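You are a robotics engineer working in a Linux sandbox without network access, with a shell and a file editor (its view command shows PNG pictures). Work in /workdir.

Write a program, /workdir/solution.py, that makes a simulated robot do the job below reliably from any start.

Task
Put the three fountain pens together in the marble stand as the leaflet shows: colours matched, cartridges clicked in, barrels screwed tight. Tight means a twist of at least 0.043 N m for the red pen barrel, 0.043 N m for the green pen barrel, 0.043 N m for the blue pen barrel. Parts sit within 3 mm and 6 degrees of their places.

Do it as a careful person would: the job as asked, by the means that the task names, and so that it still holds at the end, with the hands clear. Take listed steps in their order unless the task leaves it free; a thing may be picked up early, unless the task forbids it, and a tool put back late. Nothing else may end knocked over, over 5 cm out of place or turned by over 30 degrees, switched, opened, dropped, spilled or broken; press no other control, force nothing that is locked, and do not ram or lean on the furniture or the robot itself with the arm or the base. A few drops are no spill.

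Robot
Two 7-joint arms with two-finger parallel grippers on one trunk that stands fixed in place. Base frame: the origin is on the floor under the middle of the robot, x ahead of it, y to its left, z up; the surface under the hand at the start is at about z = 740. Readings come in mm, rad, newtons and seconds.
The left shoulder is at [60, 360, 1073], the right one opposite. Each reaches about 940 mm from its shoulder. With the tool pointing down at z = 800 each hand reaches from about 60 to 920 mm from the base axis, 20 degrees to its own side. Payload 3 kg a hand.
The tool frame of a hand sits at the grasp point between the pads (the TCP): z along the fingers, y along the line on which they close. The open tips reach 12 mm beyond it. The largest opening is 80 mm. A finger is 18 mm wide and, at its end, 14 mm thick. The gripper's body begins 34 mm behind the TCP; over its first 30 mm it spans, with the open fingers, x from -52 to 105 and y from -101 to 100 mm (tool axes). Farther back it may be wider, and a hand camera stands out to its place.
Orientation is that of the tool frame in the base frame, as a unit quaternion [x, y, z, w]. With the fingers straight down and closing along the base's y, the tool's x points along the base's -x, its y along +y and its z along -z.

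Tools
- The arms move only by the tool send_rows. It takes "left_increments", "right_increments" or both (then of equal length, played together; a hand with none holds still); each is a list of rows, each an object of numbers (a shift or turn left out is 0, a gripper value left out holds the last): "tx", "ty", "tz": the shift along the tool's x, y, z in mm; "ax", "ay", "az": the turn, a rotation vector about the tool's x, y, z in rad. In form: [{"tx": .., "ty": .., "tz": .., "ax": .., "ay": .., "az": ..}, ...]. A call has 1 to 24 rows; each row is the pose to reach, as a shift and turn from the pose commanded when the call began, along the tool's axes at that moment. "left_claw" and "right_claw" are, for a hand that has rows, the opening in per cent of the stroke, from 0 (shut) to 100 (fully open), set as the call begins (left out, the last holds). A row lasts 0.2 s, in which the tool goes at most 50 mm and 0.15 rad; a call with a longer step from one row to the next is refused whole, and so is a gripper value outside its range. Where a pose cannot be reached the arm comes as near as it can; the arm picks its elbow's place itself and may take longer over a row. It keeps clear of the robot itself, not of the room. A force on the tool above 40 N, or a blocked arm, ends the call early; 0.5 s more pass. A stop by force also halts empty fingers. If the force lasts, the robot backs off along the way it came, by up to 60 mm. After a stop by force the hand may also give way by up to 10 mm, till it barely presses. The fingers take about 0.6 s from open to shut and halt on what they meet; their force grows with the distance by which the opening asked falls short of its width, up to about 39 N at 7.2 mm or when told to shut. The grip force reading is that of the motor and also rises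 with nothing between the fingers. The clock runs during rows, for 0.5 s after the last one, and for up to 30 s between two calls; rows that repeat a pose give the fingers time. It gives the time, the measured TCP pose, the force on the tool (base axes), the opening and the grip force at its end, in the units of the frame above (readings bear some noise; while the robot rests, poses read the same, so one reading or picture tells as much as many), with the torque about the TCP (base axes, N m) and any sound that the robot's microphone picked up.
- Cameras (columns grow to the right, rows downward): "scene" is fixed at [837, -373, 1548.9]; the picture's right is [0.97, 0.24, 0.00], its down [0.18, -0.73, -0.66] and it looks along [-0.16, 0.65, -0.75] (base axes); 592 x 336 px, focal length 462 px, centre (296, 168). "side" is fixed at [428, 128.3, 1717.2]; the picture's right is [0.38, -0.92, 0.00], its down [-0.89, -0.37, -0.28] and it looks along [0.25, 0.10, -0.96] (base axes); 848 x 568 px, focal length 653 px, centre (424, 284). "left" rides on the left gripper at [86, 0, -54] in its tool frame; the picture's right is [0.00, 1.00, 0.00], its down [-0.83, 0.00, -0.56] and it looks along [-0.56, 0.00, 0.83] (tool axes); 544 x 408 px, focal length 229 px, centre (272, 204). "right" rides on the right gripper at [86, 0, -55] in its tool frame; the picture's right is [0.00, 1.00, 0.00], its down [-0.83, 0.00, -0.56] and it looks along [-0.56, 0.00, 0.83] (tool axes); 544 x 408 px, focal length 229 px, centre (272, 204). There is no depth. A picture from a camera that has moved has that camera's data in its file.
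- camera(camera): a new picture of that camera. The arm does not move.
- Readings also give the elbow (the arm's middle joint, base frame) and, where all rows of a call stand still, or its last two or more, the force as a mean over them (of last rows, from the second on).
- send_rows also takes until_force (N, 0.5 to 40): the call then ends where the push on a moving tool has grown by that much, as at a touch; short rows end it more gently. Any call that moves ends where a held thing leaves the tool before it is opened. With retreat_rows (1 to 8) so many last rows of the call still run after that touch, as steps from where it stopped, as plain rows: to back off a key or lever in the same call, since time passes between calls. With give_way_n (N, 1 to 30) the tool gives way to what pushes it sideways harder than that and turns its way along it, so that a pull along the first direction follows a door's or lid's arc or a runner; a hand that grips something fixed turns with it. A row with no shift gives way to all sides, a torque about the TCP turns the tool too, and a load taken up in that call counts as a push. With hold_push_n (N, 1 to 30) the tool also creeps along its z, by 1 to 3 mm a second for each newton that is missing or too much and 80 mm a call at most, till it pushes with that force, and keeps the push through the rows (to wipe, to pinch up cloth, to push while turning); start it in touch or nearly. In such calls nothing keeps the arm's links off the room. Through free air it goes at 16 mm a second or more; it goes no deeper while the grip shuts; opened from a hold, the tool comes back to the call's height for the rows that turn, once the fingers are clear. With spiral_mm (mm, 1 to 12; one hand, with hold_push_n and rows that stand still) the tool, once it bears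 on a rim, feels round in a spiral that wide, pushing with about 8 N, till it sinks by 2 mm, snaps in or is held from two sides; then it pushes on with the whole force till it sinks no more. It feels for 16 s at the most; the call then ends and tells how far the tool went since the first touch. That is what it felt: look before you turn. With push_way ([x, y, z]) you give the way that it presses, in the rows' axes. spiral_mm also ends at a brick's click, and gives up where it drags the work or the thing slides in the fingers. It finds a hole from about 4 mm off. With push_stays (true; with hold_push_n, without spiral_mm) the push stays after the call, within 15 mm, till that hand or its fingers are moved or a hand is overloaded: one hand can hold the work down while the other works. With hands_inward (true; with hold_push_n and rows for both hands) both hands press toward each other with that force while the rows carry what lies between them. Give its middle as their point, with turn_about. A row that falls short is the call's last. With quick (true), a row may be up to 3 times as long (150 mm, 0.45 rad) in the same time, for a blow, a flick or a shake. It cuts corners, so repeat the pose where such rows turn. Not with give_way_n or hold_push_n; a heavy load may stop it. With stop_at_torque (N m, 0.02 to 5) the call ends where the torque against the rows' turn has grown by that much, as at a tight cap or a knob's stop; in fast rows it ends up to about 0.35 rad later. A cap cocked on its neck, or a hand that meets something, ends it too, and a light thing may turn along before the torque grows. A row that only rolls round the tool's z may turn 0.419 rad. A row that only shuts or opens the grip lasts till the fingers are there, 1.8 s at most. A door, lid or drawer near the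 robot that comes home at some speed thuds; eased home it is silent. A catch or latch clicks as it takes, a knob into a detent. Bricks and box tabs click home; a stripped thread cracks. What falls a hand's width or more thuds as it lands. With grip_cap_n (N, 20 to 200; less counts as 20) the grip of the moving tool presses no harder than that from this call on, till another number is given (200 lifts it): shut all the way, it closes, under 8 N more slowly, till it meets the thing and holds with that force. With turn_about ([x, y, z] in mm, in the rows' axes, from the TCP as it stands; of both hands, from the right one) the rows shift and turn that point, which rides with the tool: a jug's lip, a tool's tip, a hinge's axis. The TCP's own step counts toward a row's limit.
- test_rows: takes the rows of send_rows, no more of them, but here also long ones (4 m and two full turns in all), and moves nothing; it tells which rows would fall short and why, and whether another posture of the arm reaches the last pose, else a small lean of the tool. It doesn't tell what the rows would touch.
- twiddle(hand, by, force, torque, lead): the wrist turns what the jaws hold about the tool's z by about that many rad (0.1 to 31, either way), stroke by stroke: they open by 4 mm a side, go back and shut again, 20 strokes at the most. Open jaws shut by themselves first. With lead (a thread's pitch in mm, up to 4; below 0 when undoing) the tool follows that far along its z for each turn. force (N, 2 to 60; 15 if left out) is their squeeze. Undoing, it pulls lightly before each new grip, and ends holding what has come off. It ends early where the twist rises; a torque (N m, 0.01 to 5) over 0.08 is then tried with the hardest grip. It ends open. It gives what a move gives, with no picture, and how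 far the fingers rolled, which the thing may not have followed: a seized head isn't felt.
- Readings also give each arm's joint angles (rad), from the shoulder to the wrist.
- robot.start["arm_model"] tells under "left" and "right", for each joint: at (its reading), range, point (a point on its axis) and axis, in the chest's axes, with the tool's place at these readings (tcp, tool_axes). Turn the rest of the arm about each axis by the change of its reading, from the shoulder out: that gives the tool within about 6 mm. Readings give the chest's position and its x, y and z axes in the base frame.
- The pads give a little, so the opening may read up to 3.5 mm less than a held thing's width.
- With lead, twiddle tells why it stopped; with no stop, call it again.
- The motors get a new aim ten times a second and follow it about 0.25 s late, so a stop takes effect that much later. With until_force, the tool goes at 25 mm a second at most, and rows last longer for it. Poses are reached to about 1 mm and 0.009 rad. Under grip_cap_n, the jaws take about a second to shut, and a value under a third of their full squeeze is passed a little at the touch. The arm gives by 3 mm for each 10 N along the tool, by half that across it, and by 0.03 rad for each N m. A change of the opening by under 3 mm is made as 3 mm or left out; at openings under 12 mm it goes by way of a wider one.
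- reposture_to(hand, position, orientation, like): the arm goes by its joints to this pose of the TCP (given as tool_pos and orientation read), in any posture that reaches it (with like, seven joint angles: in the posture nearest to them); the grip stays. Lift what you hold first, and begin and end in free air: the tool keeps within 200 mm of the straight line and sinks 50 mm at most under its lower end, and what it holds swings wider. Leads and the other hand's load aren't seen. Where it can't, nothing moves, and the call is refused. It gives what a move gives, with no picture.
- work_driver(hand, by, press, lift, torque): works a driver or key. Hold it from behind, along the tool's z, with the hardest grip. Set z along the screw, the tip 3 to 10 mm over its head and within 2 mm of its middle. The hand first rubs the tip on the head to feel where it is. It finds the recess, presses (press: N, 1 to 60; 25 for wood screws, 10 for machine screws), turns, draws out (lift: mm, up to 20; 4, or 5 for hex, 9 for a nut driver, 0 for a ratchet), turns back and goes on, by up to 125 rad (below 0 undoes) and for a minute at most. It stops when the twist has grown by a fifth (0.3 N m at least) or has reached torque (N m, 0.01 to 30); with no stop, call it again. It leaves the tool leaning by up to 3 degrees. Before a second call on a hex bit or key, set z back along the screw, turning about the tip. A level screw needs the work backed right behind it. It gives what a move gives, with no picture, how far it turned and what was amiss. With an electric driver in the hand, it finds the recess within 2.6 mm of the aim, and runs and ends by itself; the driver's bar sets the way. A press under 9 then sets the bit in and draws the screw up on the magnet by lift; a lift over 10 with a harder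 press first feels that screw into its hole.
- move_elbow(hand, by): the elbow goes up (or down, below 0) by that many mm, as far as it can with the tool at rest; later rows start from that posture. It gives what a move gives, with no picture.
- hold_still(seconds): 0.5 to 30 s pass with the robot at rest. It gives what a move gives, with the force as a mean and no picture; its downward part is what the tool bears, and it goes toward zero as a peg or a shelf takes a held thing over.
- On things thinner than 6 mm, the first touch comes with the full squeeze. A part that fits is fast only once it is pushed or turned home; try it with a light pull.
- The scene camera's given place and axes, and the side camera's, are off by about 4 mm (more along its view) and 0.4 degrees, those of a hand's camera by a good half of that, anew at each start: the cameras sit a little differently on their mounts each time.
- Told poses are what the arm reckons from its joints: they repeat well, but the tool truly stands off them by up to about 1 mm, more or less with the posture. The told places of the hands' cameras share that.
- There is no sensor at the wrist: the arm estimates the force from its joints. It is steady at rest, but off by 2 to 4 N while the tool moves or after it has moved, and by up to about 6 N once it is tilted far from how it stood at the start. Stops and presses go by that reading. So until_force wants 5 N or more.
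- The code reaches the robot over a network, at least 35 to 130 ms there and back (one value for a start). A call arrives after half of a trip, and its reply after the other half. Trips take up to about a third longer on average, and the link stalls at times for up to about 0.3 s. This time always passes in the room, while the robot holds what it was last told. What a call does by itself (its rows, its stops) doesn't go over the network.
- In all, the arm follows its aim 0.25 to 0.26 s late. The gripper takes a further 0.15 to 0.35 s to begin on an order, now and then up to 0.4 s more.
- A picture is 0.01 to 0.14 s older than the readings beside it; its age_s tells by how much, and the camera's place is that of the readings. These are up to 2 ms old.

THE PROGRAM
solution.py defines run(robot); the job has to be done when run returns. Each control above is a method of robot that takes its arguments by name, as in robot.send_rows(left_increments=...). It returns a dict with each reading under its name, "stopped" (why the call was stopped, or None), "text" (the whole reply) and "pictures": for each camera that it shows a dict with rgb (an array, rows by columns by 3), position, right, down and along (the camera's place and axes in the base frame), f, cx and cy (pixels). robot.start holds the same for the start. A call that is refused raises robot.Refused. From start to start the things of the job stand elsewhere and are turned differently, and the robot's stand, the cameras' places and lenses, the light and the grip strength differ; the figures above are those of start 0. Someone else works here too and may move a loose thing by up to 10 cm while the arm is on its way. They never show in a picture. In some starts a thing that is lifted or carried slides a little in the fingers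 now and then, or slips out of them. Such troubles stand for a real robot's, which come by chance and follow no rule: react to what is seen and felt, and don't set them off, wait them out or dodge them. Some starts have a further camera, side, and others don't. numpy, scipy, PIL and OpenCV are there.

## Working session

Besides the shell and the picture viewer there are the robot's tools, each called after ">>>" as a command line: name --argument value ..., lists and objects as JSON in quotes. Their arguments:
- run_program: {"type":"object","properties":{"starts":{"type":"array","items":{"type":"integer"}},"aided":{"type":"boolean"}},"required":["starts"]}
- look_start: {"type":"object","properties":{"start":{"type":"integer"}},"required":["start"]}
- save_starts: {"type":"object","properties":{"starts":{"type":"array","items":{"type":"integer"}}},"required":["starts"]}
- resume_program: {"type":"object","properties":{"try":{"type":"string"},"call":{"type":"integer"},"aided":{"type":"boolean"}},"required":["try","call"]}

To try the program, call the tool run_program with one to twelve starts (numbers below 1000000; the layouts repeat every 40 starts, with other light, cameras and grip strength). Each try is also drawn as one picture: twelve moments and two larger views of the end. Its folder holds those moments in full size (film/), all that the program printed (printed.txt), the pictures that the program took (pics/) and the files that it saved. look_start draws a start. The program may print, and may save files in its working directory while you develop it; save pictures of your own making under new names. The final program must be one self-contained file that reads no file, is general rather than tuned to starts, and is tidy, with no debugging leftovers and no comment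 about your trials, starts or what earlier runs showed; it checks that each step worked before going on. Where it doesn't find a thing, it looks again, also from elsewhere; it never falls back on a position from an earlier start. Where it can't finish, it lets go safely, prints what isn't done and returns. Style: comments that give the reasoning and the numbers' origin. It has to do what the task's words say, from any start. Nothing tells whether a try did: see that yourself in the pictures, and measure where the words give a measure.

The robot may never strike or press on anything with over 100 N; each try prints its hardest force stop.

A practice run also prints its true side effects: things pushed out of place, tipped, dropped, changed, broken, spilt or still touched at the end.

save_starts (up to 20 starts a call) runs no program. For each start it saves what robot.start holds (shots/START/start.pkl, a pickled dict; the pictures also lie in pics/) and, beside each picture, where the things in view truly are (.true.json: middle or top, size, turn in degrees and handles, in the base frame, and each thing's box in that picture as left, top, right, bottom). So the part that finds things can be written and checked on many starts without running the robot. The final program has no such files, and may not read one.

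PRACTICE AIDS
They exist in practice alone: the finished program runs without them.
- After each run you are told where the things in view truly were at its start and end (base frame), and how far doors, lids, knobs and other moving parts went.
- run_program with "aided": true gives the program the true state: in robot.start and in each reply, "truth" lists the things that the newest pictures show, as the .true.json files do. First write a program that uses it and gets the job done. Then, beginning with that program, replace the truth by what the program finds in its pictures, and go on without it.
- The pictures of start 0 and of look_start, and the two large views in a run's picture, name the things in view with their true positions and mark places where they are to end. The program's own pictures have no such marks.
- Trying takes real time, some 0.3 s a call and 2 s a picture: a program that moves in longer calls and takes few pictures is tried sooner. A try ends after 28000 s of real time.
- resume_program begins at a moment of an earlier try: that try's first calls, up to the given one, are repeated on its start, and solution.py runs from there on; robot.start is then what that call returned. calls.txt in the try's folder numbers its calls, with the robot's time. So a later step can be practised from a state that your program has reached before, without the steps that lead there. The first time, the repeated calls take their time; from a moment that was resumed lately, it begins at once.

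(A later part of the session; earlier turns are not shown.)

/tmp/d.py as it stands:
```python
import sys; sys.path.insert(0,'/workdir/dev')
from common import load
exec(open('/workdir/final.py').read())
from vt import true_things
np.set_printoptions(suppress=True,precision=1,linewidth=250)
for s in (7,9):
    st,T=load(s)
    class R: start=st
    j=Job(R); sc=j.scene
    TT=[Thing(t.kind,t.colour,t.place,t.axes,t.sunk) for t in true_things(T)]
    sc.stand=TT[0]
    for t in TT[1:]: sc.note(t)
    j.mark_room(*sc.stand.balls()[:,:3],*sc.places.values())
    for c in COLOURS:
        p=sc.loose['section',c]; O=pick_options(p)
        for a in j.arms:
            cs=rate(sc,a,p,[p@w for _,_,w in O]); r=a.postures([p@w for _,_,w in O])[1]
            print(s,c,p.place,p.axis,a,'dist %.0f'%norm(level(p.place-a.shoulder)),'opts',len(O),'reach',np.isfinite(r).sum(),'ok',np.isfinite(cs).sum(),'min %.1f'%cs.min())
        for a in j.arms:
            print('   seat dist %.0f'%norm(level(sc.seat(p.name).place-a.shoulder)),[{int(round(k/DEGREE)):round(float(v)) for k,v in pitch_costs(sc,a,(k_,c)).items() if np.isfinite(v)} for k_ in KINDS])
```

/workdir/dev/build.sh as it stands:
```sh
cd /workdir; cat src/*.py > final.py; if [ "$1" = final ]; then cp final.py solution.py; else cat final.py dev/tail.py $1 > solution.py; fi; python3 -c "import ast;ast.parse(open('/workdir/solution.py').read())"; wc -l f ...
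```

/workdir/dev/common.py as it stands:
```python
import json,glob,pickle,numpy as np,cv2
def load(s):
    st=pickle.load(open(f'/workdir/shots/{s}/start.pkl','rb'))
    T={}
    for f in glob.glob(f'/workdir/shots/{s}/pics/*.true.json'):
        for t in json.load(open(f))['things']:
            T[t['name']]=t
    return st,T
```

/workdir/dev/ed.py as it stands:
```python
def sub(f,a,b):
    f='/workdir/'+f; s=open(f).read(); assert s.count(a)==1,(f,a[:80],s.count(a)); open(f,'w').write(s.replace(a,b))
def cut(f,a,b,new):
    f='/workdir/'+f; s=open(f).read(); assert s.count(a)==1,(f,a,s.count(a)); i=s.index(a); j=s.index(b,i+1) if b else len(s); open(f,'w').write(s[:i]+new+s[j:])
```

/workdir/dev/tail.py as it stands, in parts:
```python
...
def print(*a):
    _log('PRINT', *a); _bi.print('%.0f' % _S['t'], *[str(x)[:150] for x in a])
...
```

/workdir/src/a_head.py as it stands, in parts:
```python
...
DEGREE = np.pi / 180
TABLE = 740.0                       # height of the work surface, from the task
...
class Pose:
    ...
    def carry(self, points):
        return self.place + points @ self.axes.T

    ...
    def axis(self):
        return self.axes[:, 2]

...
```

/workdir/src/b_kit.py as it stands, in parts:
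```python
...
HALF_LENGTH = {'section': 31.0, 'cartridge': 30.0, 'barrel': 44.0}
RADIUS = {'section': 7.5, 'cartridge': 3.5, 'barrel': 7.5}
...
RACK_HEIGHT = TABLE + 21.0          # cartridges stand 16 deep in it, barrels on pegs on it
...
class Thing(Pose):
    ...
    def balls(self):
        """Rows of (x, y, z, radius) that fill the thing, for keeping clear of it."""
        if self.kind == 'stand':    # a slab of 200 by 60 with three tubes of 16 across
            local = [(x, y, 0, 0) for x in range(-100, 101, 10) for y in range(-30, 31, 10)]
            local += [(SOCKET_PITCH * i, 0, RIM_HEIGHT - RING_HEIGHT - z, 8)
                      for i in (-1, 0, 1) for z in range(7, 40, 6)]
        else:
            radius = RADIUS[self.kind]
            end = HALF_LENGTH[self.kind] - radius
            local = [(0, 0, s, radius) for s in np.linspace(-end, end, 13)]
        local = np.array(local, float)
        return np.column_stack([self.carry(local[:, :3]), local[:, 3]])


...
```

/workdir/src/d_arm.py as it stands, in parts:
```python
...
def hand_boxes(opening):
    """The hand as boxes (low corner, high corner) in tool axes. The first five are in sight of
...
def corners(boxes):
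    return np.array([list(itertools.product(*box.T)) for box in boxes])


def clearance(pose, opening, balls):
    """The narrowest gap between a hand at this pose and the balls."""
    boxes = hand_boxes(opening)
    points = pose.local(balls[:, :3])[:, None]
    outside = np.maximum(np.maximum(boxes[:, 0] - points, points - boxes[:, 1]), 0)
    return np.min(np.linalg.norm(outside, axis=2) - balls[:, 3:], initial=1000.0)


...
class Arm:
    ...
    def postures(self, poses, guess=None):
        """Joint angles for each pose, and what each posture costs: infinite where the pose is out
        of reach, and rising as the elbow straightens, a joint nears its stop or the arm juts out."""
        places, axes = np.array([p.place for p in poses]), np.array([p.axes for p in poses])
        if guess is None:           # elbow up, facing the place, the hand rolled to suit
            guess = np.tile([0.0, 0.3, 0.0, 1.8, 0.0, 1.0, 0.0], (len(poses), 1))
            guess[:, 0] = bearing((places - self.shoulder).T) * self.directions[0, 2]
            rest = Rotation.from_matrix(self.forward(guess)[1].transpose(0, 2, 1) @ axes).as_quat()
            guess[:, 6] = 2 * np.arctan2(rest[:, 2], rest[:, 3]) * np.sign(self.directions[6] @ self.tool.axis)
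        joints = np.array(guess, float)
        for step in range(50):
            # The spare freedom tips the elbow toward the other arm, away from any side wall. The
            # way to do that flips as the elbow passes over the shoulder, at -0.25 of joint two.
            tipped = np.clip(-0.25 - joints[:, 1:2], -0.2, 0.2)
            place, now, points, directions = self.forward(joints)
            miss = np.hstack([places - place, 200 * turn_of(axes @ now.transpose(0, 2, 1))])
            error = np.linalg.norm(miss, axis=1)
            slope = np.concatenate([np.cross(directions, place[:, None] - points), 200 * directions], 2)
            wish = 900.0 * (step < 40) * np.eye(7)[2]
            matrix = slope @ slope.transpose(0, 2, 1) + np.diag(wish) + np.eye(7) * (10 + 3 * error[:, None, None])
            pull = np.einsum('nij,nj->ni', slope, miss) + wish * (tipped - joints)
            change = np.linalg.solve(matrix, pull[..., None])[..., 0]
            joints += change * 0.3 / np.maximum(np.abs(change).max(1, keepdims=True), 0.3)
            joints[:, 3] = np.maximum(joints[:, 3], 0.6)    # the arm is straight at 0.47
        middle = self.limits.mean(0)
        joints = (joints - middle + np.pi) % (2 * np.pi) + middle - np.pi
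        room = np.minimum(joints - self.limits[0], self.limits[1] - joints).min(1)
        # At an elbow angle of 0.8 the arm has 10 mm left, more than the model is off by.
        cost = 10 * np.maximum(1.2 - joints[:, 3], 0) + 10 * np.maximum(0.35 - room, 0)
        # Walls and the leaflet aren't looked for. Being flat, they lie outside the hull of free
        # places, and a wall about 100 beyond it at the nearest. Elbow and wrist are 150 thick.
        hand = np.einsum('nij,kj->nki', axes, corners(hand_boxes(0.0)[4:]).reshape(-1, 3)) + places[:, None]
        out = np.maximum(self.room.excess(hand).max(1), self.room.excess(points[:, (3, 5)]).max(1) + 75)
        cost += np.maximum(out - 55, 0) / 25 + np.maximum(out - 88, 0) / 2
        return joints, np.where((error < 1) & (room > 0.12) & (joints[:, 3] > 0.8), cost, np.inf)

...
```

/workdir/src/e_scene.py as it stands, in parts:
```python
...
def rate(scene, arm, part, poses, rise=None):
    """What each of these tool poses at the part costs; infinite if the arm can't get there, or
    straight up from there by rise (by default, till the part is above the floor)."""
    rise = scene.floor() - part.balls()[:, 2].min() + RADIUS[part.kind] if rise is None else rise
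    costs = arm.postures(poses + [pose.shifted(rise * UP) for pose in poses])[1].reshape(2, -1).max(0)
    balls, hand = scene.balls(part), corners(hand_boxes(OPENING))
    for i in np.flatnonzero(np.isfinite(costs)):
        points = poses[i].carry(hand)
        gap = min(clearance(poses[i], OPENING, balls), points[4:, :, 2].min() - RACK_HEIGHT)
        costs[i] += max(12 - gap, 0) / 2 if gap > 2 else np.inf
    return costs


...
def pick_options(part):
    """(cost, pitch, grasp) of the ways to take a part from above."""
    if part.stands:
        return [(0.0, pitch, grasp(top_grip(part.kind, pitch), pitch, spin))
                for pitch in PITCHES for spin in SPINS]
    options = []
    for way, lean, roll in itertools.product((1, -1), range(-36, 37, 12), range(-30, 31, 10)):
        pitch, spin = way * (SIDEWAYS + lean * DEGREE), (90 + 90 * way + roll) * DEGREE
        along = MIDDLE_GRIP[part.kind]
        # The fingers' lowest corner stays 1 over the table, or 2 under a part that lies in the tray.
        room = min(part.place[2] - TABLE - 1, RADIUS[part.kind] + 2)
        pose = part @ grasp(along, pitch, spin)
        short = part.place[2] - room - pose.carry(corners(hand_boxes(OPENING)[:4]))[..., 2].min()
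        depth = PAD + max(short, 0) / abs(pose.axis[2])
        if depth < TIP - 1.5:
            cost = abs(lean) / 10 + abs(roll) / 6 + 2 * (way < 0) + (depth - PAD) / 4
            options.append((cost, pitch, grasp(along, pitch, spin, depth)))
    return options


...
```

```bash
cd /workdir/dev; python3 - <<'E'
from ed import *
sub('src/e_scene.py',"range(-36, 37, 12), range(-30, 31, 10)","range(-48, 49, 6), range(-15, 16, 5)")
sub('src/e_scene.py',"points[4:, :, 2].min() - RACK_HEIGHT)","points[4:, :, 2].min() - TABLE - 10)")
sub('src/b_kit.py',"""            radius = RADIUS[self.kind]
            end = HALF_LENGTH[self.kind] - radius
            local = [(0, 0, s, radius) for s in np.linspace(-end, end, 13)]
""","""            radius = RADIUS[self.kind]
            end = HALF_LENGTH[self.kind] - radius
            local = [(0, 0, s, radius) for s in np.linspace(-end, end, 13)]
            if self.kind == 'section':      # only its step is that thick
                local = [(0, 0, s, radius if 8 < s < 16 else 4.0 + 2.0 * (s > -12)) for s in range(-27, 26, 4)]
""")
sub('src/d_arm.py',"np.maximum(out - 88, 0) / 2","np.maximum(out - 85, 0) / 2")
E
cd ..; sh dev/build.sh; cd dev; python3 /tmp/d.py | grep -v seat | head -6;  python3 sim.py -v 7 & python3 sim.py -v 25 > /tmp/b; wait; cat /tmp/b
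```

```text
1268 final.py
7 red [783.  -52.  761.3] [ 0.7 -0.7  0. ] left hand dist 832 opts 134 reach 21 ok 9 min 1.9
7 red [783.  -52.  761.3] [ 0.7 -0.7  0. ] right hand dist 786 opts 134 reach 66 ok 57 min 0.0
7 green [857.   15.  761.3] [ 0.7 -0.7  0. ] left hand dist 868 opts 134 reach 2 ok 0 min inf
7 green [857.   15.  761.3] [ 0.7 -0.7  0. ] right hand dist 881 opts 134 reach 0 ok 0 min inf
7 blue [820.  -19.  761.3] [ 0.7 -0.7  0. ] left hand dist 849 opts 134 reach 15 ok 2 min 6.8
7 blue [820.  -19.  761.3] [ 0.7 -0.7  0. ] right hand dist 833 opts 134 reach 4 ok 4 min 7.3
7 wall 152(l ~hand_over:sb) lever 101(l ~hand_over:sb) table 36(r pick:sb) kit 48(r ~hand_over:sb) 2s |sb r16/-73 M560,-160,1009 >r36/-13 |sg !no hand can bring the green section to its socket
25 wall 8(l pick:sg) lever 26(l ~survey:) table 36(l pick:sg) kit 21(l ~pick:cr) 13s |sr l0/13 M640,160,1009 >l12/13 |sg l16/3 M640,160,1009 >l0/9 |sb l0/8 M640,160,1009 >l0/6 |cr l12/26 >l12/13 |cg l12/31 >l12/9 |cb l12/22 >l12/6 |br l12/59 >l12/13 Sl12/80x165 |bg l0/65 >l0/9 Sl0/9x180 |bb l0/25 >l0/6 Sl0/6x180
```

```bash
cd /workdir/dev; cat >> /tmp/d.py <<'E'
    if s==7:
        p=sc.loose['section','green']; a=j.arms[0]; O=pick_options(p); P=[p@w for _,_,w in O]; J,r=a.postures(P); B=sc.balls(p)
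        for o,pose,q,c in zip(O,P,J,r):
            if abs(o[1])>2.15 and pose.axis[0]>0: 
                H=pose.carry(corners(hand_boxes(26.)))
                print('X pitch %.0f'%(o[1]/DEGREE),pose.axis*10,'cost %.1f'%c,np.round(q*10),'gap %.1f'%clearance(pose,26.,B),'low %.1f'%H[4:,:,2].min())
E
python3 /tmp/d.py | grep ^X
```

```text
X pitch 126 [ 3.4 -4.8 -8.1] cost inf [ 5. 15. -2.  6.  9.  6. -9.] gap 11.3 low 736.5
X pitch 126 [ 3.9 -4.4 -8.1] cost inf [ 5. 14. -2.  7.  8.  5. -9.] gap 6.8 low 735.6
X pitch 126 [ 4.5 -3.9 -8.1] cost inf [  5.  14.  -2.   8.   8.   4. -10.] gap 5.4 low 736.5
X pitch 132 [ 4.  -5.4 -7.4] cost inf [  5.  14.  -2.   7.  11.   5. -11.] gap 10.1 low 724.2
X pitch 132 [ 4.5 -5.  -7.4] cost inf [  5.  14.  -2.   8.  11.   5. -12.] gap 5.8 low 723.2
X pitch 132 [ 5.  -4.5 -7.4] cost 22.7 [  5.  14.  -2.   8.  11.   4. -12.] gap 4.8 low 724.2
X pitch 138 [ 5.  -5.5 -6.7] cost inf [  5.  14.  -2.   8.  13.   4. -14.] gap 5.0 low 711.2
X pitch -126 [ 3.4 -4.8 -8.1] cost inf [ 5. 15. -2.  6.  9.  6. 22.] gap 11.3 low 774.8
X pitch -126 [ 3.9 -4.4 -8.1] cost inf [ 5. 14. -2.  7.  8.  5. 22.] gap 6.8 low 774.3
X pitch -126 [ 4.5 -3.9 -8.1] cost inf [ 5. 14. -2.  8.  8.  4. 22.] gap 5.4 low 774.8
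X pitch -132 [ 4.  -5.4 -7.4] cost inf [ 5. 14. -2.  7. 11.  5. 20.] gap 10.1 low 767.9
X pitch -132 [ 4.5 -5.  -7.4] cost inf [ 5. 14. -2.  8. 11.  5. 20.] gap 5.8 low 766.9
X pitch -132 [ 5.  -4.5 -7.4] cost 24.7 [ 5. 14. -2.  8. 11.  4. 19.] gap 4.8 low 767.9
X pitch -138 [ 5.  -5.5 -6.7] cost inf [ 5. 14. -2.  8. 13.  4. 17.] gap 5.0 low 759.3
```

```bash
cd /workdir/dev; python3 - <<'E'
from ed import *
cut('src/d_arm.py',"        for step in range(50):","            place, now, points",'''        middle, easy = self.limits.mean(0), self.limits + [[0.5], [-0.5]]
        easy[0, 3] = 1.2            # the elbow is straight at 0.47
        for step in range(50):
            # The spare freedom keeps the joints in their easy ranges, and else tips the elbow toward
            # the other arm, away from any side wall. The way to do that flips as the elbow passes
            # over the shoulder, at -0.25 of the second joint.
            joints = (joints - middle + np.pi) % (2 * np.pi) + middle - np.pi
            wish = np.clip(joints, *easy) - joints
            wish[:, 2] = np.clip(-0.25 - joints[:, 1], -0.2, 0.2) - joints[:, 2]
            weight = (wish != 0) * np.array([2, 2, 0.5, 6, 2, 2, 2]) * 1000 * (step < 40)
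''')
cut('src/d_arm.py',"            wish = 900.0","        room = np.minimum",'''            matrix = slope @ slope.transpose(0, 2, 1) + np.eye(7) * (weight + 10 + 3 * error[:, None])[:, None]
            pull = np.einsum('nij,nj->ni', slope, miss) + weight * wish
            change = np.linalg.solve(matrix, pull[..., None])[..., 0]
            joints += change * 0.3 / np.maximum(np.abs(change).max(1, keepdims=True), 0.3)
            joints[:, 3] = np.maximum(joints[:, 3], 0.6)
''')
E
cd ..; sh dev/build.sh; cd dev; python3 /tmp/d.py | grep -E "^X|^7|dist 8|dist 9" | cut -c1-200;  python3 sim.py -v 7 & python3 sim.py -v 25 > /tmp/b; wait; cat /tmp/b
```

```text
1271 final.py
7 red [783.  -52.  761.3] [ 0.7 -0.7  0. ] left hand dist 832 opts 134 reach 32 ok 22 min 0.7
7 red [783.  -52.  761.3] [ 0.7 -0.7  0. ] right hand dist 786 opts 134 reach 68 ok 57 min 0.0
   seat dist 972 [{}, {}, {}]
7 green [857.   15.  761.3] [ 0.7 -0.7  0. ] left hand dist 868 opts 134 reach 5 ok 0 min inf
7 green [857.   15.  761.3] [ 0.7 -0.7  0. ] right hand dist 881 opts 134 reach 0 ok 0 min inf
   seat dist 971 [{}, {}, {}]
   seat dist 800 [{12: 1, 24: 2, 36: 2, 48: 3, -12: 1, -24: 2, -36: 3, -48: 4}, {12: 1, 24: 2, 36: 2, 48: 3, -12: 1, -24: 2, -36: 3, -48: 4}, {12: 1, 24: 2, 36: 2, 48: 3, -12: 1, -24: 2, -36: 3, -48: 
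7 blue [820.  -19.  761.3] [ 0.7 -0.7  0. ] left hand dist 849 opts 134 reach 20 ok 10 min 6.7
7 blue [820.  -19.  761.3] [ 0.7 -0.7  0. ] right hand dist 833 opts 134 reach 6 ok 6 min 7.3
   seat dist 975 [{}, {}, {}]
   seat dist 851 [{24: 3, 36: 2, 48: 3, -24: 4, -36: 3, -48: 4}, {24: 3, 36: 2, 48: 3, -24: 3, -36: 3, -48: 4}, {24: 3, 36: 2, 48: 3, -24: 3, -36: 3, -48: 4}]
X pitch 126 [ 3.4 -4.8 -8.1] cost inf [ 3. 14.  1.  7.  4.  6. -8.] gap 11.3 low 736.5
X pitch 126 [ 3.9 -4.4 -8.1] cost inf [ 3. 14.  1.  7.  4.  5. -8.] gap 6.8 low 735.6
X pitch 126 [ 4.5 -3.9 -8.1] cost 21.0 [ 4. 14.  1.  8.  3.  4. -8.] gap 5.4 low 736.5
X pitch 132 [ 4.  -5.4 -7.4] cost 28.6 [  3.  14.   2.   8.   6.   4. -10.] gap 10.1 low 724.2
X pitch 132 [ 4.5 -5.  -7.4] cost 25.4 [  3.  14.   2.   8.   5.   3. -10.] gap 5.8 low 723.2
X pitch 132 [ 5.  -4.5 -7.4] cost 21.9 [ 3. 14.  2.  9.  4.  2. -9.] gap 4.8 low 724.2
X pitch 138 [ 5.  -5.5 -6.7] cost 26.0 [  2.  14.   4.   9.   6.   2. -12.] gap 5.0 low 711.2
X pitch -126 [ 3.4 -4.8 -8.1] cost inf [  1.  15.   7.   7.  -4.   5. -37.] gap 11.3 low 774.8
X pitch -126 [ 3.9 -4.4 -8.1] cost inf [  1.  15.   6.   7.  -4.   5. -37.] gap 6.8 low 774.3
X pitch -126 [ 4.5 -3.9 -8.1] cost inf [  1.  15.   5.   8.  -5.   4. -36.] gap 5.4 low 774.8
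X pitch -132 [ 4.  -5.4 -7.4] cost inf [  0.  15.   8.   8.  -5.   4. -37.] gap 10.1 low 767.9
X pitch -132 [ 4.5 -5.  -7.4] cost inf [  0.  15.   7.   8.  -5.   3. -37.] gap 5.8 low 766.9
X pitch -132 [ 5.  -4.5 -7.4] cost inf [  1.  15.   6.   9.  -6.   2. -36.] gap 4.8 low 767.9
X pitch -138 [ 5.  -5.5 -6.7] cost inf [ -0.  16.   9.   9.  -6.   2. -37.] gap 5.0 low 759.3
   seat dist 936 [{}, {}, {}]
9 green [770.  -38.  761.3] [ 0.7 -0.8  0. ] left hand dist 814 opts 134 reach 44 ok 34 min 2.3
   seat dist 869 [{36: 4, 48: 6, -36: 4, -48: 5}, {24: 5, 36: 3, 48: 3, -24: 5, -36: 3, -48: 4}, {24: 5, 36: 3, 48: 3, -24: 5, -36: 3, -48: 4}]
   seat dist 954 [{}, {}, {}]
   seat dist 802 [{12: 1, 24: 2, 36: 2, 48: 3, -12: 2, -24: 2, -36: 3, -48: 4}, {12: 1, 24: 2, 36: 2, 48: 3, -12: 1, -24: 2, -36: 3, -48: 4}, {12: 1, 24: 2, 36: 2, 48: 3, -12: 1, -24: 2, -36: 3, -48: 
7 wall 152(l ~insert:sb) lever 102(l ~insert:sb) table 36(r pick:sb) kit 48(r ~hand_over:sb) 2s |sb r16/-73 M560,-160,1009 >r36/-13 |sg !no hand can bring the green section to its socket
25 wall 8(l pick:sg) lever 26(l ~survey:) table 36(l pick:sg) kit 21(l ~pick:cr) 13s |sr l0/13 M640,160,1009 >l12/13 |sg l16/3 M640,160,1009 >l0/9 |sb l0/8 M640,160,1009 >l0/6 |cr l12/26 >l12/13 |cg l12/31 >l12/9 |cb l12/22 >l12/6 |br l12/59 >l12/13 Sl12/80x165 |bg l0/65 >l0/9 Sl0/9x180 |bb l0/25 >l0/6 Sl0/6x180
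```

```bash
cd /workdir; wc -l src/*; cat src/a_head.py src/b_kit.py
```

```text
  104 src/a_head.py
   92 src/b_kit.py
  238 src/c_vision.py
  227 src/d_arm.py
  246 src/e_scene.py
  364 src/f_job.py
 1271 total
"""Assembles three fountain pens in their marble stand, in the leaflet's order.

All lengths are mm, angles rad, forces N, in the robot's base frame unless said otherwise.
"""
import copy
import itertools
import re

import cv2
import numpy as np
from scipy.spatial.transform import Rotation

X, Y, UP = np.eye(3)
DEGREE = np.pi / 180
TABLE = 740.0                       # height of the work surface, from the task


class Trouble(Exception):
    """A step did not work out; the text says what was seen or felt."""


# ---------------------------------------------------------------------------------------------
# Geometry

def turn(vector):
    return Rotation.from_rotvec(vector).as_matrix()


def turn_of(matrix):
    return Rotation.from_matrix(matrix).as_rotvec()


def norm(v):
    return float(np.linalg.norm(v))


def unit(v):
    return v / np.linalg.norm(v, axis=-1, keepdims=True)


def level(v):
    return v * [1, 1, 0]


def bearing(v):
    return np.arctan2(v[1], v[0])


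def frame(z, x):
    """The axes with this z, and with x as near to the given one as can be."""
    z = unit(np.asarray(z, float))
    x = unit(x - z * (z @ x))
    return np.array([x, np.cross(z, x), z]).T


class Pose:
    """A place and three axes (the columns). a @ b is b, given in a's axes, in the outer ones."""

    def __init__(self, place, axes):
        self.place, self.axes = np.array(place, float), np.array(axes, float)

    def __matmul__(self, other):
        return other.put(self.carry(other.place), self.axes @ other.axes)

    def put(self, place, axes):
        twin = copy.copy(self)
        twin.place, twin.axes = place, axes
        return twin

    def shifted(self, shift):
        return self.put(self.place + shift, self.axes)

    def inverse(self):
        return Pose(-self.place @ self.axes, self.axes.T)

    def carry(self, points):
        return self.place + points @ self.axes.T

    def local(self, points):
        return (points - self.place) @ self.axes

    @property
    def axis(self):
        return self.axes[:, 2]

    def at(self, along):
        return self.place + along * self.axis


def upright(place, spin=0.0):
    return Pose(place, turn(spin * UP))


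class Hull:
    """The convex outline, seen from above, of some places: how far they reach in 24 directions."""
    WAYS = turn(np.outer(np.arange(24) * np.pi / 12, UP)) @ X

    def __init__(self, places):
        self.bounds = (np.asarray(places) @ self.WAYS.T).max(0)

    def excess(self, points):
        return (points @ self.WAYS.T - self.bounds).max(-1)


# ---------------------------------------------------------------------------------------------
# The kit. Every part is round, so it is given by its radius along its axis. The axis runs from
# the nib's end to the barrel's, and 0 is the part's middle.

COLOURS = ('red', 'green', 'blue')              # the sockets' order along the stand's x
KINDS = ('section', 'cartridge', 'barrel')      # the leaflet's order
HALF_LENGTH = {'section': 31.0, 'cartridge': 30.0, 'barrel': 44.0}
RADIUS = {'section': 7.5, 'cartridge': 3.5, 'barrel': 7.5}
# The coloured stretch of each part, as (place on the axis, radius). Only this is looked for:
# gold, black and white change too much with the light and with what lies behind them.
PAINT = {
    'section': [(-11.0, 5.05), (5.0, 5.9), (5.0, 7.7), (17.0, 7.7)],
    'cartridge': [(-23.0, 3.55), (30.0, 3.55), (30.0, 0.0)],
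    'barrel': [(-42.0, 7.35), (15.0, 7.25), (31.0, 6.7), (44.0, 5.2)],
    'ring': [(0.0, 16.7), (1.0, 16.7), (8.0, 0.0)],
}
SOCKET_PITCH = 68.0
RING_HEIGHT = TABLE + 22.5          # the coloured rings lie on the marble
RIM_HEIGHT = TABLE + 62.0           # top of the brass sockets
RACK_HEIGHT = TABLE + 21.0          # cartridges stand 16 deep in it, barrels on pegs on it
# Height of each part's middle as it is laid out, and when it has been set into its pen.
LAID_OUT = {'section': TABLE + 21.3, 'cartridge': RACK_HEIGHT + 14.0, 'barrel': RACK_HEIGHT + 44.0}
SEATED = {'section': RIM_HEIGHT - 5.0, 'cartridge': RIM_HEIGHT + 44.0, 'barrel': RIM_HEIGHT + 61.0}
THREAD_TURNS, THREAD_PITCH = 4.0, 0.75          # from resting on the thread to the barrel's stop


class Thing(Pose):
    """A part or the stand: its middle, its axes (z is its own axis) and its coloured shapes."""

    def __init__(self, kind, colour, place, axes, sunk=0.0, pivot=0.0):
        super().__init__(place, axes)
        self.kind, self.colour = kind, colour
        self.sunk = sunk            # so much of its lower end is hidden in a hole
        self.pivot = pivot          # the place on its axis that it would tilt about

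    def __str__(self):
        return f'{self.colour} {self.kind}' if self.colour else self.kind

    @property
    def name(self):
        return self.kind, self.colour

    @property
    def stands(self):
        return self.axis[2] > 0.9

    def moved(self, step):
        """A copy that is shifted by step[:3] and turned by step[3:], along its own axes."""
        axes = self.axes @ turn(step[3:])
        return self.put(self.carry(step[:3] + self.pivot * UP) - self.pivot * axes[:, 2], axes)

    def shapes(self):
        """(colour, offset, profile) of each coloured shape."""
        if self.kind == 'stand':
            return [(c, X * SOCKET_PITCH * (i - 1), PAINT['ring']) for i, c in enumerate(COLOURS)]
        low = self.sunk - HALF_LENGTH[self.kind]
        profile = PAINT[self.kind]
        first = max(i for i, (s, _) in enumerate(profile) if i == 0 or s <= low)
        start = (max(low, profile[first][0]), profile[first][1])
        return [(self.colour, np.zeros(3), [start] + profile[first + 1:])]

    def balls(self):
        """Rows of (x, y, z, radius) that fill the thing, for keeping clear of it."""
        if self.kind == 'stand':    # a slab of 200 by 60 with three tubes of 16 across
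            local = [(x, y, 0, 0) for x in range(-100, 101, 10) for y in range(-30, 31, 10)]
            local += [(SOCKET_PITCH * i, 0, RIM_HEIGHT - RING_HEIGHT - z, 8)
                      for i in (-1, 0, 1) for z in range(7, 40, 6)]
        else:
            radius = RADIUS[self.kind]
            end = HALF_LENGTH[self.kind] - radius
            local = [(0, 0, s, radius) for s in np.linspace(-end, end, 13)]
            if self.kind == 'section':      # only its step is that thick
                local = [(0, 0, s, radius if 8 < s < 16 else 4.0 + 2.0 * (s > -12)) for s in range(-27, 26, 4)]
        local = np.array(local, float)
        return np.column_stack([self.carry(local[:, :3]), local[:, 3]])


def laid_out(kind, colour, spin=0.0):
    """A part as it lies in the tray or stands in the rack, yet without its place on the table."""
    if kind == 'section':
        return Thing(kind, colour, LAID_OUT[kind] * UP, frame(turn(spin * UP) @ X, UP))
    sunk = max(RACK_HEIGHT - LAID_OUT[kind] + HALF_LENGTH[kind], 0.0)
    return Thing(kind, colour, LAID_OUT[kind] * UP, np.eye(3), sunk)


def seated(stand, kind, colour):
    """A part in its pen. The section is loose in its socket, so the pen tilts about the rim."""
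    socket = stand.carry(X * SOCKET_PITCH * (COLOURS.index(colour) - 1))
    sunk = {'section': 36.0, 'cartridge': 12.0, 'barrel': 0.0}[kind]
    return Thing(kind, colour, level(socket) + SEATED[kind] * UP, np.eye(3), sunk, RIM_HEIGHT - SEATED[kind])
```

```bash
cd /workdir; cat src/c_vision.py
```

```text
# ---------------------------------------------------------------------------------------------
# Seeing

def sample(image, pixels):
    """The image's values at these points (pixel i has its middle at i + 0.5), 0 outside it."""
    flat = (pixels.reshape(-1, 2) - 0.5).astype(np.float32)
    rows = -(-len(flat) // 1024)    # cv2.remap takes maps of under 32768 a side
    grid = np.resize(flat, (rows, 1024, 2))
    values = cv2.remap(image, grid, None, cv2.INTER_LINEAR)
    return values.reshape(rows * 1024, -1)[:len(flat)].reshape(pixels.shape[:-1] + image.shape[2:])


class View:
    """One picture. mount is the camera's shift and turn off its told pose, in its own axes;
    it is shared by all pictures of that camera, so a calibration corrects earlier ones too.
    blinds holds the corners of boxes that block the sight."""

    def __init__(self, picture, mount, blinds=()):
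        self.mount = mount
        self.told = Pose(picture['position'], np.transpose([picture[k] for k in ('right', 'down', 'along')]))
        self.focal = picture['f']
        self.centre = np.array([picture['cx'], picture['cy']])
        self.rgb = np.asarray(picture['rgb'], np.float32)
        # Ratios of the channels don't depend on brightness. Table, wood, marble and brass all
        # lie near ln(R/G) + ln(B/G) = 0 with R >= G >= B; each tint runs from 0 at that band's
        # edge to 1 at the paint's own ratio. Adding 8 grey levels quiets the grain in the dark.
        log = np.log(cv2.GaussianBlur(self.rgb, (0, 0), 0.6) + 8.0)
        r, b = log[..., 0] - log[..., 1], log[..., 2] - log[..., 1]
        self.tint = {'red': np.clip((np.minimum(r + b, r) - 0.22) / 0.4, 0, 1),
                     'green': np.clip(np.minimum(-r, -b) / 0.35, 0, 1),
                     'blue': np.clip((np.minimum(b, b - r) - 0.02) / 0.3, 0, 1)}
        self.free = np.pad(np.ones(np.subtract(r.shape, 8), np.float32), 4)
        for corners in blinds:
            cv2.fillConvexPoly(self.free, cv2.convexHull(self.project(corners).astype(np.int32)), 0)

    def pose(self, step=np.zeros(6)):
        mount = self.mount + step
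        return self.told @ Pose(mount[:3], turn(mount[3:]))

    def project(self, points, step=np.zeros(6)):
        local = self.pose(step).local(points)
        return self.centre + self.focal * local[..., :2] / np.maximum(local[..., 2:], 1e-3)

    def shows(self, pixels):
        return sample(self.free, pixels) > 0.99


def outline(profile, eye, spacing, sunk=False):
    """Points on the edge of a round coloured shape seen from eye, both in the shape's axes, and
    beside each point one a little along the edge and one a little inside the colour."""
    across = max(np.hypot(eye[0], eye[1]), 1e-6)

    def point(s, r, phi):
        phi = phi + bearing(eye)
        return np.stack(np.broadcast_arrays(r * np.cos(phi), r * np.sin(phi), s), -1)

    # Each band of the surface faces the eye within an angle +-seen around the eye's bearing.
    bands = list(zip(profile, profile[1:]))
    seen = [np.arccos(np.clip((r0 * (s1 - s0) + (r1 - r0) * (eye[2] - s0))
                              / max(across * (s1 - s0), 1e-9), -1, 1))
            for (s0, r0), (s1, r1) in bands]
    edge, along, inside = [], [], []
    for i, ((s0, r0), (s1, r1)) in enumerate(bands):
        if 0 < seen[i] < np.pi:     # the band's two flanks
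            count = max(2, int((s1 - s0) / spacing))
            t = (np.arange(count) + 0.5) / count
            for phi in (seen[i], -seen[i]):
                s, r = s0 + t * (s1 - s0), r0 + t * (r1 - r0)
                edge.append(point(s, r, phi))
                along.append(point(s + 0.01 * (s1 - s0), r + 0.01 * (r1 - r0), phi))
                inside.append(point(s, r, 0.7 * phi))
    for i, (s, r) in enumerate(profile):    # the arcs where a band in sight meets one that isn't
        below, above = ([0.0] + seen)[i], (seen + [0.0])[i]
        low, high = sorted((below, above))
        count = int(r * (high - low) / spacing + 0.5)
        # The colour goes on beyond a step, and beyond a lower end that is seen from below or in a hole.
        step = sum(s == other for other, radius in profile if radius) > 1 or (i == 0 and (sunk or eye[2] < s))
        if count and not step:
            s_in, r_in = profile[i - 1 if below > above else i + 1]
            for side in (1, -1):
                phi = side * (low + (high - low) * (np.arange(count) + 0.5) / count)
                edge.append(point(s, r, phi))
                along.append(point(s, r, phi + 0.02))
                inside.append(point(s + 0.05 * (s_in - s), r + 0.05 * (r_in - r), phi))
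    if not edge:
        return np.zeros((3, 0, 3))
    return np.array([np.concatenate(part) for part in (edge, along, inside)])


class Edges:
    """Where a view shows the edge of a thing's colour, searched across the expected outline."""

    def __init__(self, thing, view, reach):
        self.view = view
        eye = thing.local(view.pose().place)
        spacing = max(1.0, 1.5 * norm(eye) / view.focal)
        offsets = np.arange(-reach - 2.0, reach + 2.1, 0.5)
        points, normals, found, self.expected = [], [], [], 0
        for colour, offset, profile in thing.shapes():
            local = outline(profile, eye - offset, spacing, thing.sunk > 0) + offset
            if not local.size:
                continue
            edge, along, inside = view.project(thing.carry(local))
            keep = view.shows(edge) & (np.abs(along - edge).sum(1) > 1e-6)
            if not keep.any():
                continue
            self.expected += keep.sum()
            edge, tangent = edge[keep], unit((along - edge)[keep])
            normal = tangent[:, ::-1] * [1, -1]
            normal *= np.where(((edge - inside[keep]) * normal).sum(1) < 0, -1, 1)[:, None]
            # The colour ends where the tint drops most, the nearer place winning a tie.
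            tint = sample(view.tint[colour], edge[:, None] + offsets[:, None] * normal[:, None])
            drop = tint[:, :-8] - tint[:, 8:]
            steep = tint[:, 3:-5] - tint[:, 5:-3]
            best = np.argmax(drop + steep - 0.3 * np.abs(offsets[4:-4]) / reach, axis=1)
            good = drop[np.arange(len(best)), best] > 0.3
            rough = edge + offsets[4:-4][best, None] * normal
            # The tint's edge shifts with the background's brightness. The half-way mix of the
            # two sides' colours doesn't, and the sum of the mix across the edge gives its place.
            cut = sample(view.rgb, rough[:, None] + np.linspace(-2.5, 2.5, 11)[:, None] * normal[:, None])
            inner, outer = cut[:, :2].mean(1), cut[:, -2:].mean(1)
            contrast = inner - outer
            mix = ((cut - outer[:, None]) * contrast[:, None]).sum(2) / ((contrast ** 2).sum(1)[:, None] + 1)
            shift = 0.5 * np.clip(mix[:, 2:-2], 0, 1).sum(1) - 1.75
            points.append(local[0][keep][good])
            normals.append(normal[good])
            found.append((rough + shift[:, None] * normal)[good])
        self.points, self.normals, self.found = (
            np.concatenate(a) if a else np.zeros((0, n))
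            for a, n in ((points, 3), (normals, 2), (found, 2)))

    def misses(self, thing, camera_step=np.zeros(6)):
        """How many pixels the thing's outline lies outside each edge that was found."""
        pixels = self.view.project(thing.carry(self.points), camera_step)
        return ((pixels - self.found) * self.normals).sum(1)


def agreement(thing, views):
    """The share of the thing's outline that the views show within a pixel of where it should be."""
    edges = [Edges(thing, view, 2.0) for view in views]
    hits = sum((np.abs(e.misses(thing)) < 1.0).sum() for e in edges)
    return hits / max(sum(e.expected for e in edges), 20)


def fit(things, leeways, views, mount_leeway=None, reaches=(7.0, 4.0, 2.0, 2.0)):
    """Moves the things till their outlines lie on the edges in the views. A leeway holds the
    likely error of each of the six numbers of Thing.moved. With mount_leeway, the mount of the
    views' camera is fitted along with them."""
    leeway = np.concatenate(list(leeways) + [np.full(6, 1e-9) if mount_leeway is None else mount_leeway])
    steps = np.zeros((len(things) + 1, 6))
    probe = np.diag([0.05] * 3 + [5e-4] * 3)
    for reach in reaches:
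        edges = [(i, Edges(thing.moved(steps[i]), view, reach))
                 for i, thing in enumerate(things) for view in views]
        for _ in range(3):
            matrix = np.diag(leeway ** -2.0)
            pull = matrix @ steps.ravel()
            for i, edge in edges:
                if not len(edge.points):
                    continue
                now = things[i].moved(steps[i])
                miss = edge.misses(now)
                slope = np.zeros((len(miss), len(things) + 1, 6))
                for k, nudge in enumerate(probe):
                    slope[:, i, k] = (edge.misses(things[i].moved(steps[i] + nudge)) - miss) / nudge[k]
                    if mount_leeway is not None:
                        slope[:, -1, k] = (edge.misses(now, nudge) - miss) / nudge[k]
                slope = slope.reshape(len(miss), -1)
                # Cauchy weights shed hidden and wrong edges. Neighbouring edge points err alike,
                # so each counts as if it were off by 1.5 pixels.
                weight = 1 / (1 + (miss / (0.3 * reach)) ** 2) / 1.5 ** 2
                matrix += slope.T @ (weight[:, None] * slope)
                pull += slope.T @ (weight * miss)
            change = -np.linalg.solve(matrix, pull).reshape(-1, 6)
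            steps += change
            if mount_leeway is not None:
                views[0].mount += change[-1]
    return [thing.moved(step) for thing, step in zip(things, steps)]


def likeness(thing, places, views):
    """For each of the places: how much more the thing's colour shows inside its outline than
    beside it if it stood there. It is the mean over the views that show the place, of which
    there must be two if there are two views."""
    scores, shown = [], []
    for view in views:
        inner, outer = [], []
        for colour, offset, profile in thing.shapes():
            middles = places + thing.axes @ offset
            (s0, r0), (s1, _) = profile[0], profile[-1]
            if thing.kind == 'stand':
                around = np.array([turn(UP * a)[:, 0] for a in np.arange(8) * np.pi / 4])
                inside, beside = (middles[:, None] + r * around for r in (r0 - 3.0, r0 + 5.0))
            else:
                along = np.array([*np.linspace(s0 + 2, s1 - 2, 6), s0 - 9, s1 + 9])
                core = middles[:, None] + along[:, None] * thing.axis
                aside = unit(np.cross(thing.axis, core - view.pose().place) + 1e-9)
                front = core + r0 * np.cross(thing.axis, aside)
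                inside, ends = front[:, :6], np.stack([front[:, 6], core[:, 7]], axis=1)
                aside = aside[:, :6] * (RADIUS[thing.kind] + 3.0)
                beside = np.concatenate([core[:, :6] + aside, core[:, :6] - aside, ends, ends], axis=1)
            inner.append(sample(view.tint[colour], view.project(inside)).mean(1))
            outer.append(sample(view.tint[colour], view.project(beside)).mean(1))
        scores.append(np.mean(inner, 0) - np.mean(outer, 0) - np.std(inner, 0))
        shown.append(view.shows(view.project(places)))
    count = np.sum(shown, axis=0)
    return np.sum(np.multiply(scores, shown), axis=0) / np.maximum(count, 1) * (count >= min(2, len(views)))


def search(poses, views, middle, span, count=6):
    """The likeliest few places, within span of middle, for a thing in one of these poses.
    Each pose is a Thing at the right height. Drawings on the leaflet fall away where there
    are two views, as they don't lie at that height in both."""
    steps = np.arange(-span, span, 2.5)
    grid = np.stack(np.meshgrid(steps + middle[0], steps + middle[1], [0.0]), -1).reshape(-1, 3)
    colour, _, profile = poses[0].shapes()[len(poses[0].shapes()) // 2]
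    near = [cv2.dilate(view.tint[colour], np.ones((15, 15) if poses[0].kind == 'stand' else (3, 3)))
            for view in views]
    core = (profile[0][0] + profile[-1][0]) / 2
    found, spots = [], {}
    for pose in poses:
        height = round(pose.at(core)[2], 1)
        if height not in spots:     # only where the middle of its colour falls on that colour
            hits = sum(sample(image, view.project(grid + height * UP)) > 0.5
                       for image, view in zip(near, views))
            spots[height] = grid[hits >= min(2, len(views))] + height * UP
        if len(spots[height]):
            places = spots[height] - core * pose.axis
            score = likeness(pose, places, views)
            found += [(score[i], pose, places[i]) for i in np.argsort(-score)[:40] if score[i] > 0.2]
    best = []
    for score, pose, place in sorted(found, key=lambda item: -item[0]):
        if len(best) < count and all(norm(place - b.place) > 8 or pose.axis @ b.axis < 0 for b in best):
            best.append(pose.put(place, pose.axes))
    return best
```

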